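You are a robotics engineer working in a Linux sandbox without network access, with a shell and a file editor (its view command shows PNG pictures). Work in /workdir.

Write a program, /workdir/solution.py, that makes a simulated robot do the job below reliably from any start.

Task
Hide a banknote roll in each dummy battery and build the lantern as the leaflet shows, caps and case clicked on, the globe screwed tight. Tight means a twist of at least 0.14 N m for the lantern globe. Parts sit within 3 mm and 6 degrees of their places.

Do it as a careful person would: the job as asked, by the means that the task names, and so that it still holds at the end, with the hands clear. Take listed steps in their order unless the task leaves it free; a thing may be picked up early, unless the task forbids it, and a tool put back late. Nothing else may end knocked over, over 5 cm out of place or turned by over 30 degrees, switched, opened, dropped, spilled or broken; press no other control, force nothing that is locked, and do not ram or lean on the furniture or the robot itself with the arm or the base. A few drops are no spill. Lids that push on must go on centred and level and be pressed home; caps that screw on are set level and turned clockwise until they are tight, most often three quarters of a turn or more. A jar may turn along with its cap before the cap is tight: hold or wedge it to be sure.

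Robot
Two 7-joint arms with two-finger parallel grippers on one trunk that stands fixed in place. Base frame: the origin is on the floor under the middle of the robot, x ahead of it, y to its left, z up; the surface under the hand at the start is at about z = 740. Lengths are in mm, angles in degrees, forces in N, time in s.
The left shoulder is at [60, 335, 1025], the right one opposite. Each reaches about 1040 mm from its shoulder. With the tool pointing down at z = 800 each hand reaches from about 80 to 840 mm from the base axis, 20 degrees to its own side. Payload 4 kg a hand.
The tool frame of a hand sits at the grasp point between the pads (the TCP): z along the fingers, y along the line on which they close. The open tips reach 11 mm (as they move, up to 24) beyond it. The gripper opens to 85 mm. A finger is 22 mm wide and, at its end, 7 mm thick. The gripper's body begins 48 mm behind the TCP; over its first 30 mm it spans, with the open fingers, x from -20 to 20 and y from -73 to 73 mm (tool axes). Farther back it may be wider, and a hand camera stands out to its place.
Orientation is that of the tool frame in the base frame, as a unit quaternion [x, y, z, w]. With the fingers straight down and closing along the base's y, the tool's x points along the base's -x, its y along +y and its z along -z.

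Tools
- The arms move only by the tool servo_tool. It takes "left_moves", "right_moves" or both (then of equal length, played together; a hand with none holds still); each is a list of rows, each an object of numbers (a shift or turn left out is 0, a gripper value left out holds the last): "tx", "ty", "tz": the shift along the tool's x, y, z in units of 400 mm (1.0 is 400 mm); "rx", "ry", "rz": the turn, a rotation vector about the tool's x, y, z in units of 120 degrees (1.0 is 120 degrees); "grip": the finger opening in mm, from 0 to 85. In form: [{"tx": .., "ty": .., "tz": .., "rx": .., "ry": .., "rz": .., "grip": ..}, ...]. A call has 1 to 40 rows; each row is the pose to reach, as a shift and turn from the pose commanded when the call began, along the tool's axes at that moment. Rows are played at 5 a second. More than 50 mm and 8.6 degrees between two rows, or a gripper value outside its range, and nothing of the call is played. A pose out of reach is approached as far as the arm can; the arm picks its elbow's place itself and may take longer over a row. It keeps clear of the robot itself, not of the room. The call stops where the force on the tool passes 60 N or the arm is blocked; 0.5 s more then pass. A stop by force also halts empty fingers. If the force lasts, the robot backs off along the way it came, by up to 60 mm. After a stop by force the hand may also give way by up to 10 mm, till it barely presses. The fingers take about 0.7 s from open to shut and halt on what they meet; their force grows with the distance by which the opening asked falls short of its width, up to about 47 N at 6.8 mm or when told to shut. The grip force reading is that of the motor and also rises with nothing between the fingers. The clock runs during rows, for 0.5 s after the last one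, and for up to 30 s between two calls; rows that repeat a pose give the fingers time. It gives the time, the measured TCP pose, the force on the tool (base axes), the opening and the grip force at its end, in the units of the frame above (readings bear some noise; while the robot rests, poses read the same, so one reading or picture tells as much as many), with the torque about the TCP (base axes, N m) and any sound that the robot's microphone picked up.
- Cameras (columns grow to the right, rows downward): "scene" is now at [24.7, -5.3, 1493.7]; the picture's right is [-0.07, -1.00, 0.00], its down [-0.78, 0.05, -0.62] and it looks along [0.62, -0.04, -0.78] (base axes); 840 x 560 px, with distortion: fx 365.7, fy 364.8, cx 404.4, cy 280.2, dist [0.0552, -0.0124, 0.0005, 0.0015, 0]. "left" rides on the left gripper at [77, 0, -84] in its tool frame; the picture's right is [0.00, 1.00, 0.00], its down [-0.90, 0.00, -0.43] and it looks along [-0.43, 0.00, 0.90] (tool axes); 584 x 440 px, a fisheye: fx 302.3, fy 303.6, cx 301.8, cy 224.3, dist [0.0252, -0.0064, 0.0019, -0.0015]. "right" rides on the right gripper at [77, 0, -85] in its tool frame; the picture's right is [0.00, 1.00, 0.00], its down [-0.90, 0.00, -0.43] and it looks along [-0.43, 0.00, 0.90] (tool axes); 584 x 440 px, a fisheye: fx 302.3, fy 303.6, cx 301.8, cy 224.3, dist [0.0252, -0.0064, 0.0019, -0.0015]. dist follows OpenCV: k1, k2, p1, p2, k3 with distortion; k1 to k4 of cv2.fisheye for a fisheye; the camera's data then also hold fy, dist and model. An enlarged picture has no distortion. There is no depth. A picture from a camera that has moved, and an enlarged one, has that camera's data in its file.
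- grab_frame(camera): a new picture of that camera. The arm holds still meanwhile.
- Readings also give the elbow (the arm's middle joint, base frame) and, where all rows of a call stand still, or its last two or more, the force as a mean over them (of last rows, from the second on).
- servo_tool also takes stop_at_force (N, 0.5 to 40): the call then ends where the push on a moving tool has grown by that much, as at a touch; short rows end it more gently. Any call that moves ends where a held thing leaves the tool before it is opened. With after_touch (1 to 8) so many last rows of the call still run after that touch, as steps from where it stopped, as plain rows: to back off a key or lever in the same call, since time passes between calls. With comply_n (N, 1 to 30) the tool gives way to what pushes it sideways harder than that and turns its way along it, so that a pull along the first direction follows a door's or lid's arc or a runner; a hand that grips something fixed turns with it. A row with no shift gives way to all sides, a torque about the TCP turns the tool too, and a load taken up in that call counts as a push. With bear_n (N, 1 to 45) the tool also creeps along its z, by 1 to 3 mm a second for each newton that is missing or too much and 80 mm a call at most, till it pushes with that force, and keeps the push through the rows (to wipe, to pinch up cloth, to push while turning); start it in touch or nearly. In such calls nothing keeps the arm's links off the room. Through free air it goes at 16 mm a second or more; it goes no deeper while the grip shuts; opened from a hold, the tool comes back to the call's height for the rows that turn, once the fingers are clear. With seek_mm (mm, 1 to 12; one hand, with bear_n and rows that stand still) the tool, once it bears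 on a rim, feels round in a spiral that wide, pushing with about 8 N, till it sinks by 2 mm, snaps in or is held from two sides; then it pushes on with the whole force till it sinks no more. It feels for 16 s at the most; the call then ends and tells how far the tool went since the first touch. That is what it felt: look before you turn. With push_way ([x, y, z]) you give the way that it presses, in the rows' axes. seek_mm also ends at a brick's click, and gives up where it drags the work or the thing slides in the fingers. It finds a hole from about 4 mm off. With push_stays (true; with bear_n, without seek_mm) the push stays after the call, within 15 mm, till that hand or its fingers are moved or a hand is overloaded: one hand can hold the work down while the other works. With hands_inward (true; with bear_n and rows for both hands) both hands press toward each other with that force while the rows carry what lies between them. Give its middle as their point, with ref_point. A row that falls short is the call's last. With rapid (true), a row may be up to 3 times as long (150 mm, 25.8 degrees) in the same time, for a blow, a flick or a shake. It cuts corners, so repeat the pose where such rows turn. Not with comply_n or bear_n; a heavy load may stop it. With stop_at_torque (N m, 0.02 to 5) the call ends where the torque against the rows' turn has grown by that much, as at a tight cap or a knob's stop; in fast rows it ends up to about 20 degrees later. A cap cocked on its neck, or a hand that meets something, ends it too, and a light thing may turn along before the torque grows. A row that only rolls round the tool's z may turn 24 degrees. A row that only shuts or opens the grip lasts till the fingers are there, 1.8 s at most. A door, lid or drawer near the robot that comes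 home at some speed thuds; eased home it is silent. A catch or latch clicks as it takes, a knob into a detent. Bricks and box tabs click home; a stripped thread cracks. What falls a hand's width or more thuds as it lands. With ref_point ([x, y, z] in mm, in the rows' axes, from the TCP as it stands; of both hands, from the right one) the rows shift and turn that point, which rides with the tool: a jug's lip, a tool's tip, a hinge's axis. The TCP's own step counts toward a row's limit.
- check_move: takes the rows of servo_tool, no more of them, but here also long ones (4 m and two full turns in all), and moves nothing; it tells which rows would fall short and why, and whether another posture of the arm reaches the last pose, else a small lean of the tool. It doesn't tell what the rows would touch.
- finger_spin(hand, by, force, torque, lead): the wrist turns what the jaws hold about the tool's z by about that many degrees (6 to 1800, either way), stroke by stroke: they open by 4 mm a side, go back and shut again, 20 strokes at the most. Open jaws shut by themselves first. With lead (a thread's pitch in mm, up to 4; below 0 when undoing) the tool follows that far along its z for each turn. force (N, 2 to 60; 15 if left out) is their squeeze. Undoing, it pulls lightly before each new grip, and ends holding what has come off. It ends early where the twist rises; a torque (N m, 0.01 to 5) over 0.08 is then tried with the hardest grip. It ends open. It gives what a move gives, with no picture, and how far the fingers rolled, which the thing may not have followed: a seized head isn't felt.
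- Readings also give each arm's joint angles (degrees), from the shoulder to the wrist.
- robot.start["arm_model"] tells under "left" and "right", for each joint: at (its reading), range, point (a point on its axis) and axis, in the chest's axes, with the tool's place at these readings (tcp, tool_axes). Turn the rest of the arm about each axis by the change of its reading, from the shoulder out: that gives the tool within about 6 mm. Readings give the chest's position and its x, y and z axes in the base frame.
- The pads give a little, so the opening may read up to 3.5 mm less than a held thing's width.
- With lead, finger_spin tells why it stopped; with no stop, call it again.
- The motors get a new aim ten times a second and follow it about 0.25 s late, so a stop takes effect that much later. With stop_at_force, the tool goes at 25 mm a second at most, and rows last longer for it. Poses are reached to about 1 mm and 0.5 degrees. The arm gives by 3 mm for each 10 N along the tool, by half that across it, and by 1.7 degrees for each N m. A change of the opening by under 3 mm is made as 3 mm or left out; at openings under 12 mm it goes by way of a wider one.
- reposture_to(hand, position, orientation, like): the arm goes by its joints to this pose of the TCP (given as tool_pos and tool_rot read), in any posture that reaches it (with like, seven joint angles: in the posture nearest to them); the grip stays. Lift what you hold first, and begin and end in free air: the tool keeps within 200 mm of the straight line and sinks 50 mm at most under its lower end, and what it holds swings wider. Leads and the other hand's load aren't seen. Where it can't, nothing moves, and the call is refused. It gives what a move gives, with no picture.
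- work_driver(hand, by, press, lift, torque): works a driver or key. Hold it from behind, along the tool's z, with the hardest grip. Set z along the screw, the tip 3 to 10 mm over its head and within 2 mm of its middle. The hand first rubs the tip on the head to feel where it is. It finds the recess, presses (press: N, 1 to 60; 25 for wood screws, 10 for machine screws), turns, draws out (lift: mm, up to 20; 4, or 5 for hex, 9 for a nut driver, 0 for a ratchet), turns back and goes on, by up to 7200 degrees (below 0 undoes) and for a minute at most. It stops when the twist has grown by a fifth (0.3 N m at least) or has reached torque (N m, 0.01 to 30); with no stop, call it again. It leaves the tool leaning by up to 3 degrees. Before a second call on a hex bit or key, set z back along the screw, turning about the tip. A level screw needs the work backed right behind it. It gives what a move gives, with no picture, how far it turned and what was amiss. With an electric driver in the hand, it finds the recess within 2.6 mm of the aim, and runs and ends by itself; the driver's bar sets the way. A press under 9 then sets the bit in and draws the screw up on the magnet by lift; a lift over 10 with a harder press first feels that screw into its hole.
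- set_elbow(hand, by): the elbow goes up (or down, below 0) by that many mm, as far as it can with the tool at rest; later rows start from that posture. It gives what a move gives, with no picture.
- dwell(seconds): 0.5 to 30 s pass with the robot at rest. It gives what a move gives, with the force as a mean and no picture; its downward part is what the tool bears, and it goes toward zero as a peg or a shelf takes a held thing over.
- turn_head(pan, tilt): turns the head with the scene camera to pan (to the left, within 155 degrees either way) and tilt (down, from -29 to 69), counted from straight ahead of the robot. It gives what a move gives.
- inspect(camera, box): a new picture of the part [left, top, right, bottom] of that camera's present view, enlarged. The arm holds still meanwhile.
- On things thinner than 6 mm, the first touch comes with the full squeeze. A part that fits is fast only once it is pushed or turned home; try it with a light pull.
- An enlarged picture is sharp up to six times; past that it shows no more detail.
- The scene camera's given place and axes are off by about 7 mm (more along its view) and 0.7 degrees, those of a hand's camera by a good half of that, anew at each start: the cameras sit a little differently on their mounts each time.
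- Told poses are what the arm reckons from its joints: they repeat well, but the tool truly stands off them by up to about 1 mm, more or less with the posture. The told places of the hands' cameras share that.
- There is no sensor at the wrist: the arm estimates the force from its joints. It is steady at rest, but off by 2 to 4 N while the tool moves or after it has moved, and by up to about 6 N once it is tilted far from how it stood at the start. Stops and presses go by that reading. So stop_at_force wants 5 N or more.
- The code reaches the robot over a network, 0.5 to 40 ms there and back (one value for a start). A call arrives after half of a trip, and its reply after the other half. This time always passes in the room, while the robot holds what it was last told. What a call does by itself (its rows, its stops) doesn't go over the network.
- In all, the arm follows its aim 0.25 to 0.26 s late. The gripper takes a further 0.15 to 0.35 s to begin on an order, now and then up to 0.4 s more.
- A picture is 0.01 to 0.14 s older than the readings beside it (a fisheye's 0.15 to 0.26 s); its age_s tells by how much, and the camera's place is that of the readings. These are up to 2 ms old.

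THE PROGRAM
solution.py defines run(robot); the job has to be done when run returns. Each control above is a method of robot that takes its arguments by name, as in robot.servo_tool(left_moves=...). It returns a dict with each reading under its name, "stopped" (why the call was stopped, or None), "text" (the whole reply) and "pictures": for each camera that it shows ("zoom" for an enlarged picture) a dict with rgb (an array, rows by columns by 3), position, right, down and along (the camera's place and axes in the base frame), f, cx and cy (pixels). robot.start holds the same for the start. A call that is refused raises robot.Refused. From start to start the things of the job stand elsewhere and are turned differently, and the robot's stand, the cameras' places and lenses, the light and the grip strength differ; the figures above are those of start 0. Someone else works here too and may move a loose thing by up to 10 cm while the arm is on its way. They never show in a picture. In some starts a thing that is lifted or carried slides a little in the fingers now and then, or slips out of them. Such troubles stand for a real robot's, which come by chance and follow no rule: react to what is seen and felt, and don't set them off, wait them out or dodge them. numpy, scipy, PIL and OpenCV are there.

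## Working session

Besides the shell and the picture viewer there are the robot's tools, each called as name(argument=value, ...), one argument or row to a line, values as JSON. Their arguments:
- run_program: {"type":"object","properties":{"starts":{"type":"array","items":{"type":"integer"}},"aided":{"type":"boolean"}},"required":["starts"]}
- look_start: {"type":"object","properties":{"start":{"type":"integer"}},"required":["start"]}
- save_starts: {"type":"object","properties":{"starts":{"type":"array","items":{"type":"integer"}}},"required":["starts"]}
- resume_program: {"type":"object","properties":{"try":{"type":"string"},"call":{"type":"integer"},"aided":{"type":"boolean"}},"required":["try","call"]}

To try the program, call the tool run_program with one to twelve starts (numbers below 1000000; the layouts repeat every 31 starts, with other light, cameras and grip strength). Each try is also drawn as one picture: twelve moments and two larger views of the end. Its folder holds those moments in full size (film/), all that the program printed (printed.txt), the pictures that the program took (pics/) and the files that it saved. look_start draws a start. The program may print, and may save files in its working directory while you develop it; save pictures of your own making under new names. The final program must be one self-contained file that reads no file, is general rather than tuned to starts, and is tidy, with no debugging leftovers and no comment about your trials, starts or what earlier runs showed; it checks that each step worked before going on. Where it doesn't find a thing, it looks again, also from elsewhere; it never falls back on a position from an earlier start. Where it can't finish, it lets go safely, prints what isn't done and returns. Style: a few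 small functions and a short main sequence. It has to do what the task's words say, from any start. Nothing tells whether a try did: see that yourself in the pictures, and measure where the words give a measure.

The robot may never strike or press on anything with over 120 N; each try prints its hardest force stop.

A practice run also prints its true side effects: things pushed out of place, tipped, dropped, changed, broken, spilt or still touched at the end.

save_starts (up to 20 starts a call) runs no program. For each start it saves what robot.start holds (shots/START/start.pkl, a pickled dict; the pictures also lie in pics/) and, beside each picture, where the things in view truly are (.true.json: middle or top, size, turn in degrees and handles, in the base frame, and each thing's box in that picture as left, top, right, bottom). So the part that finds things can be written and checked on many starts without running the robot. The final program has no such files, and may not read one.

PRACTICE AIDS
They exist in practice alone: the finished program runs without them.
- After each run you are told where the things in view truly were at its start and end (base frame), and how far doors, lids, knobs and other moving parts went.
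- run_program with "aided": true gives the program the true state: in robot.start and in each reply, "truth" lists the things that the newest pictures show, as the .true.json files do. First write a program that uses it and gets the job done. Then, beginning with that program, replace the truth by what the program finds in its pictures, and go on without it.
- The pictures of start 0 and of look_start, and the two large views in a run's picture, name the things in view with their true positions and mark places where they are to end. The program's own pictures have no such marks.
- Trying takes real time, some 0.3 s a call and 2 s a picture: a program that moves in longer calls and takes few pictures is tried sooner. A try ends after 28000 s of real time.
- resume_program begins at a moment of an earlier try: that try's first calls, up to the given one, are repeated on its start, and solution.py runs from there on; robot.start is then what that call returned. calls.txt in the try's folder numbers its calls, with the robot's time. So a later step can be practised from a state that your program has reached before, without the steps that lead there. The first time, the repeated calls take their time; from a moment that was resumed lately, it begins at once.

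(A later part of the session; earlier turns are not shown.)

```bash
cd /workdir && cat src/8_job.py dev/debug.py dev/drop.py dev/sum.sh
```

```text
# ---------------------------------------------------------------- handling

def pick(place, transfer):
    arm, thing, hold = transfer.arm, transfer.thing, transfer.hold
    tool = thing.pose @ transfer.grip
    near = thing.pose @ shift(z=4 * (thing.kind is CASE)) @ transfer.grip    # clear of the case's shoulder
    place.loose.append(thing)
    arm.grip(hold.opening)
    view = place.view_from(arm, near, thing.middle, thing.kind.reach + 15)
    now = refine(thing, [view], [2, 2, 0, 0, 0, 0])
    if agreement(now, [view]) < 0.25 or gap(now.pose, thing.pose)[0] > 4:
        raise Setback(f"the {thing.kind.name} has moved")
    if not (arm.move(near, 8, stop_at_force=8) and arm.move(tool)):
        arm.mishaps.append(tool)
        raise Setback(f"the fingers met something on their way to the {thing.kind.name}")
    arm.grip(hold.width - (5 if thing.kind is ROLL else 10))
    if not transfer.gripped:
        raise Setback(f"the fingers missed the {thing.kind.name}")
    place.loose.remove(thing)
    place.held = transfer


def lower(arm, tool):
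    """Lowers the held part until it rests, feeling for the opening if need be; gives by how much it stayed high."""
    arm.move(shift(z=-5) @ tool, 3, stop_at_force=7)
    if arm.height_over(tool) > 1.5:
        arm.push(10, wobble=1.5)
    if arm.height_over(tool) > 18:
        arm.push(15, seek_mm=6)
    return arm.height_over(tool)


def release(place):
    transfer, place.held = place.held, None
    place.loose.append(Thing(transfer.thing.kind, transfer.arm.pose @ inv(transfer.grip)))
    transfer.arm.grip(transfer.hold.width + 10)


def set_down(place, goal, slack=16):
    """Puts the held part at the goal. It is let go only if it stays no higher than the slack allows."""
    transfer = place.held
    place.travel(transfer.arm, goal @ transfer.grip)
    if not transfer.gripped:
        raise Setback(f"the {transfer.thing.kind.name} has slipped out")
    if lower(transfer.arm, goal @ transfer.grip) > slack:
        raise Setback(f"the {transfer.thing.kind.name} does not go down")
    release(place)


def nudge(place, thing):
    """Pushes a part that no hand can grip to where it has more room."""
    def cost(stroke):
        arm, start, way = stroke
        there = thing.moved(45 * way)
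        crowding = (bare.clearance(there.points) < -1) @ [4, 1, 1, 1] + norm(there.middle - WORKTOP) / 100
        return crowding + full.cost(arm, start, fingers) + bare.cost(arm, shift(*65 * way) @ start, fingers)

    bare, fingers, strokes = place.relief(), hand_points(0, 0), []
    place.loose.append(thing)
    full = place.relief()
    for arm, angle, yaw in product(place.arms, ANY_HEADING, range(0, 360, 90)):
        way = turn(z=angle)[:3, 0]
        behind = thing.middle + way * (np.min((thing.points - thing.middle) @ way) - 20)
        behind[2] = thing.points[:, 2].min() + max(12, thing.kind.radius - 5)
        strokes += [(arm, aim @ shift(z=-tip_reach(0)), way) for aim in arm.aims(behind, angle + yaw)]
    arm, start, way = stroke = min(strokes, key=cost)
    if cost(stroke) < np.inf:
        place.travel(arm, start)
        arm.grip(0)
        arm.mishaps.append(start)
        if arm.move(start, 8, stop_at_force=8):
            arm.move(shift(*65 * way) @ start, 8, stop_at_force=8)
            arm.move(shift(*-5 * way) @ arm.pose)


def put_aside(place):
    """Puts the held part back or on a free spot; failing that, lowers it onto whatever is beneath."""
    transfer, relief = place.held, place.relief()
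    arm, kind = transfer.arm, transfer.thing.kind
    spots = relief.free_spots(arm.pose[:3, 3])[:6]
    goals = [goal for rest in (np.eye(4), kind.lying) for goal in resting_poses(kind, rest, spots, relief)]
    goals.append(transfer.thing.pose)
    goal = min(goals, key=lambda goal: relief.cost(arm, goal @ transfer.grip, leaving(transfer.hold))
               + norm(rotvec(inv(arm.pose) @ goal @ transfer.grip)) / 100)
    with suppress(Setback, place.robot.Refused):
        return set_down(place, goal)
    if transfer.gripped:
        arm.move(shift(z=WORKTOP[2] - arm.pose[2, 3]) @ arm.pose, 4, stop_at_force=7)


def let_go(place):
    """Frees the hands and lifts them."""
    if place.held and place.held.gripped:
        put_aside(place)
    if place.held:
        release(place)
    for arm in place.arms:
        if not arm.parked:
            with suppress(place.robot.Refused):
                arm.grip(min(85, arm.reading("grip_width") + 10))
                arm.move(shift(z=80) @ arm.pose)
            arm.go_home()


# ---------------------------------------------------------------- fastening

def come_down(place, seat, height, opening, headings, beyond=0):
    """Lowers fingertips to a height over a seat; gives the hand and the pose that it aimed for."""
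    tools = [[seat @ shift(z=height + tip_reach(opening)) @ downward(yaw)] for yaw in headings]
    arm, (tool,) = place.easiest(product(place.arms, tools))
    place.travel(arm, tool)
    arm.grip(opening)
    arm.move(shift(z=-beyond) @ tool, 3, stop_at_force=7)
    return arm, tool


def press_home(place, step, seat):
    """Presses the part until it has clicked, if it should, and makes sure by its height that it is home."""
    arm, tool = come_down(place, seat, step.shoulder, step.spread, step.kind.headings, beyond=12)
    for force in () if step.kind is GLOBE else (20, 35, 45, 53):
        if not (-3 if step.clicks and not place.clicked else 3) < arm.height_over(tool) < step.loose + 4:
            break
        arm.push(force)
    proud = arm.height_over(tool)
    arm.move(shift(z=10) @ arm.pose)
    arm.grip(step.spread + 10)
    if abs(proud) > 3:
        raise Misfit(f"the {step.kind.name} is not home")


def screw_tight(place, seat):
    hold = GLOBE.fitting
    arm, tool = come_down(place, seat, hold.low + 10, hold.opening, ANY_HEADING)
    if gap(arm.pose, tool)[0] > 4:
        raise Misfit("the fingers met something on their way to the globe")
    for _ in range(4):
        arm.call("finger_spin", hand=arm.name, by=720, force=20, torque=TWIST, lead=3)
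        if "rose to the torque" in arm.reply["text"]:
            return
        if arm.reading("grip_width") < hold.width - 5:
            break
    raise Misfit("the globe does not get tight")


def bring(place, thing, step, seat):
    """Takes a part a stage nearer to its seat; True once it is there."""
    transfer = plan(place.arms, place.relief(), thing, shift(z=step.loose) @ seat)
    if not transfer:
        nudge(place, thing)
        raise Impasse(f"no hand can grip the {thing.kind.name}")
    pick(place, transfer)
    if transfer.hold is not thing.kind.fitting:
        set_down(place, transfer.goal)
        return False
    set_down(place, transfer.goal, step.slack)
    return True


def in_seat(thing, step, seat):
    top = apply(inv(seat) @ thing.pose, step.kind.length * UP) - step.kind.length * UP
    return norm(top[:2]) < 4 and abs(top[2]) < step.loose + 6 and tilt(thing.pose) < 20


def install(step, place, setbacks):
    """One attempt to fit a part; True once the step is done. A part that sat badly is set anew."""
    anew = bool(setbacks) and isinstance(setbacks[-1], Misfit)
    thing = find(place, step)
    seat = min(place.open_seats(step), key=lambda seat: gap(seat, thing.pose)[0])
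    if in_seat(thing, step, seat) and not anew:
        place.loose.append(thing)
    elif not bring(place, thing, step, seat):
        return False
    if step.kind is GLOBE:
        screw_tight(place, seat)
    press_home(place, step, seat)
    if step.clicks and not place.clicked:
        raise Misfit(f"the {step.kind.name} has not clicked")
    place.sounds.clear()
    place.loose.pop()
    place.built.append(Thing(step.kind, seat))
    return not place.open_seats(step)


def persist(place, attempt):
    """Repeats an attempt until it says that it is done, freeing the hands after each setback."""
    setbacks = []
    for _ in range(20):
        try:
            if attempt(place, setbacks):
                return
        except (Setback, place.robot.Refused) as setback:
            setbacks.append(setback)
            if sum(isinstance(earlier, Impasse) for earlier in setbacks) == 5:
                raise
            print(f"Trying again: {setback}.")
            let_go(place)
    raise Setback("too many attempts failed")


def run(robot):
    place, to_do = Workplace(robot), list(STEPS)
    try:
        persist(place, take_bearings)
        while to_do:
            persist(place, partial(install, to_do[0]))
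            to_do.pop(0)
        place.park()
        print("The lantern is built.")
    except (Setback, robot.Refused) as setback:
        let_go(place)
        print(f"Stopped: {setback}. Not fitted: {', '.join(step.kind.name for step in to_do) or 'nothing'}.")


# ======== development instrumentation
import pickle, time as _time, traceback
np.set_printoptions(precision=1, suppress=True, linewidth=200)
LOG=[]; REC=[]; G={}
def log(*a):
    t=max(x.reply['time'] for x in G['place'].arms) if 'place' in G else 0
    LOG.append('%4.0f '%t+' '.join('%.2f'%x if isinstance(x,float) else str(x) for x in a))
_print=print
def print(*a):
    log('PRINT',*a)
    if 'again' not in a[0]: _print(str(a[0])[:110])
def pack(v): return dict(jpg=cv2.imencode('.jpg',v.image[...,2::-1].clip(0,255).astype(np.uint8),[1,97])[1],alpha=cv2.imencode('.png',np.uint8(v.image[...,3]*255))[1],lens=v.lens,pose=v.pose)
def tr(t):
    c=[q for q in G.get('truth',[]) if q['name'].endswith(t.kind.name)]
    return min(c,key=lambda q:norm(q['centre']-t.middle)) if c else None
def vs(t):
    q=tr(t); return '%s tilt %.0f'%(t.middle,tilt(t.pose))+(' ERR %s/%d y%d'%(t.middle-q['centre'],q['tilt'],q['yaw']) if q else '')
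def rec(tag,views,things,**kw): REC.append(dict(tag=tag,line=len(LOG),views=[pack(v) for v in views],things=[(t.kind.name,t.pose) for t in things],truth=G.get('truth'),bench=G['place'].bench,leaflet=G['place'].leaflet,**kw))
class Spy:
    def __init__(s,r): s.r=r; s.start=r.start; s.Refused=r.Refused; s.n=0
    def __getattr__(s,k):
        def f(**kw):
            s.n+=1; r=getattr(s.r,k)(**kw)
            if r.get('pictures') and 'truth' in r: G['truth']=r['truth']
            x=[l[:130] for l in r['text'].split('\n') if not l.startswith(('left_','right_','chest','head','time','left joints','right joints')) and 'as was asked' not in l]
            if k in('servo_tool','finger_spin','set_elbow') and (x or k!='servo_tool') or k=='check_move' and 'fall short' in r['text']: log('   #%d'%s.n,k,kw.get('bear_n',r.get('left_elbow') if k=='set_elbow' else ''),*x[:3])
            return r
        return f
def wrap(name,after):
    f=globals()[name]
    def g(*a,**k):
        r=f(*a,**k); after(r,*a,**k); return r
    globals()[name]=g
wrap('spot',lambda r,kinds,view,bench,leaflet,seated:(log('spot #%d'%G['place'].robot.n,len(r),'of',len(kinds),[t.kind.name+vs(t) for t in r if tr(t) and norm(tr(t)['centre']-t.middle)>13]),rec('spot',[view],r,kinds=[k.name for k in kinds])))
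wrap('measure',lambda r,guess,views,bench,seated:(log(' measure',r.kind.name,vs(r),'h%.0f'%heading(r.pose),'agree',float(agreement(r,views))),rec('measure',views,[r],place=guess.middle,guess=guess.pose)))
wrap('calibrate',lambda r,views,bench:(log('cal',len(views),r[0][:3,3],rotvec(r[0]),r[1][:3,3],float(heading(r[1]))),rec('cal',views,[])))
wrap('nudge',lambda r,place,t:log(' nudged',[a.pose[:3,3] for a in place.arms]))
wrap('plan',lambda r,*a:log(' plan none') if r is None else log(' plan',r.arm.name,'fit' if r.hold is r.thing.kind.fitting else 'turn','slant %.0f'%(180-tilt(r.grip)),'yaw %.0f>%.0f'%(r.arm.yaw(r.thing.pose@r.grip),r.arm.yaw(r.goal@r.grip)),r.goal[:3,3],'tilt %.0f'%tilt(r.goal)))
wrap('lower',lambda r,arm,tool:log('  lower',(arm.pose-tool)[:3,3],arm.reading('ft_force'),arm.reading('grip_width')))
_push=Arm.push
def _p(s,force,**k): _push(s,force,**k); log('   pushed',force,'z',s.pose[2,3],'f',s.reading('ft_force')[2])
Arm.push=_p
wrap('come_down',lambda r,*a,**k:log('  came down',(r[0].pose-r[1])[:3,3],'aim',r[1][2,3]))
_call=Arm.call; ELB=[]
def _c(s,c,**k): _call(s,c,**k); ELB.append((s.side,s.pose,s.reading('elbow'),s.reading('joint angles'),s.joint_places(s.pose)))
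Arm.call=_c
_init=Workplace.__init__
def _i(s,r): _init(s,r); G['place']=s
Workplace.__init__=_i
_run=run
def run(robot):
    t0=_time.process_time()
    try: _run(Spy(robot))
    except Exception: log(traceback.format_exc()); _print(traceback.format_exc()[-100:])
    log('cpu',_time.process_time()-t0); open('log.txt','w').write('\n'.join(LOG)+'\n'); pickle.dump(REC,open('R.pkl','wb')); pickle.dump(ELB,open('E.pkl','wb'))

# ======== development: deliberate drops
DROP_P={'battery':.25,'banknote roll':.15,'cap':.4,'case':.45,'globe':.45}
_sd=set_down; _follow=Arm.follow
def set_down(place,goal,*a):
    rng=G.setdefault('rng',np.random.default_rng(int(abs(sum(place.robot.start['left_tool_pos']))*10)))
    if rng.random()<DROP_P[place.held.thing.kind.name]: G['drop']=int(rng.integers(3,7) if rng.random()<.7 else rng.integers(7,22))
    _sd(place,goal,*a)
def _f(s,poses,**o):
    n=G.pop('drop',None) if G['place'].held and G['place'].held.arm is s else None
    if n is None: return _follow(s,poses,**o)
    rows=s.rows(poses[:n+2]); R=rows[s.name+'_moves']
    for r in R[-3:]: r['grip']=min(85,G['place'].held.hold.width+14)
    s.call('servo_tool',**rows); log('DROP',G['place'].held.thing.kind.name,s.pose[:3,3]); s.reply['text']+='left the tool'; return False
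Arm.follow=_f
for d in runs/$1_start*; do echo "== $d $(tail -1 $d/log.txt) $(grep -o 'leant on.*N h' $d/log.txt | head -1)"; grep -h PRINT $d/log.txt | cut -c12-130 | grep -v 'is built' | sed 's/Trying again: //' | uniq -c | sed 's/^ *//' | tr '\n' ' '; echo; done
```

```bash
cd /workdir && cat src/*.py dev/debug.py dev/drop.py > solution.py && python3 -c "import ast;ast.parse(open('solution.py').read())" && echo ok
```

```text
ok
```

run_program(
  starts=[69,78],
  aided=true,
)

```text
start 69: the program ran to its end; ended at 1951 s after 1337 calls; force stops 0; side effects: none; picture: runs/043_start69/film.png
truly, at the start (base frame, mm): dummy battery middle [608.0, 75.0, 777.0], turned -94.0 degrees; pink banknote roll middle [660.0, 40.0, 780.0], turned 31.0 degrees; dummy battery middle [718.0, 150.0, 777.0], turned -90.0 degrees; pink banknote roll middle [756.0, 70.0, 780.0], turned 163.0 degrees; battery cap middle [721.0, 244.0, 755.0], turned -19.0 degrees; battery cap middle [581.0, 243.0, 755.0], turned -94.0 degrees; lantern case middle [727.0, -257.0, 771.0], turned -65.0 degrees; lantern globe middle [532.0, -127.0, 775.0], turned 91.0 degrees; lantern foot middle [658.0, -50.0, 765.0], turned -90.0 degrees; red parts board middle [648.0, -50.0, 748.0], turned -90.0 degrees
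truly, at the end (base frame, mm): dummy battery middle [658.0, -30.0, 789.0], turned -97.0 degrees; pink banknote roll middle [657.0, -30.0, 795.0], turned 30.0 degrees; dummy battery middle [658.0, -69.0, 789.0], turned -82.0 degrees; pink banknote roll middle [658.0, -68.0, 795.0], turned -67.0 degrees; battery cap middle [658.0, -69.0, 823.0], turned -60.0 degrees; battery cap middle [658.0, -30.0, 823.0], turned -142.0 degrees; lantern case middle [658.0, -50.0, 818.0], turned 90.0 degrees; lantern globe middle [658.0, -50.0, 884.0], turned -91.0 degrees
The lantern is built.

start 78: the program ran to its end; ended at 987 s after 645 calls; force stops 0; side effects: none; picture: runs/043_start78/film.png
truly, at the start (base frame, mm): dummy battery middle [668.0, 125.0, 777.0], turned -90.0 degrees; pink banknote roll middle [681.0, 66.0, 780.0], turned 91.0 degrees; dummy battery middle [692.0, -25.0, 777.0], turned 49.0 degrees; pink banknote roll middle [622.0, 187.0, 780.0], turned 28.0 degrees; battery cap middle [480.0, 106.0, 759.0], turned -57.0 degrees; battery cap middle [486.0, -12.0, 759.0], turned 50.0 degrees; lantern case middle [631.0, -146.0, 771.0], turned -34.0 degrees; lantern globe middle [456.0, -163.0, 772.0], turned -130.0 degrees; lantern foot middle [608.0, 0.0, 765.0], turned -90.0 degrees; red parts board middle [598.0, 0.0, 748.0], turned -90.0 degrees
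truly, at the end (base frame, mm): dummy battery middle [608.0, 20.0, 789.0], turned -111.0 degrees; dummy battery middle [608.0, -19.0, 789.0], turned 46.0 degrees; pink banknote roll middle [609.0, -19.0, 795.0], turned 26.0 degrees; battery cap middle [608.0, 20.0, 823.0], turned -67.0 degrees; battery cap middle [608.0, -19.0, 823.0], turned 44.0 degrees; lantern case middle [608.0, 0.0, 818.0], turned -90.0 degrees; lantern globe middle [608.0, 0.0, 884.0], turned 91.0 degrees
The lantern is built.
```

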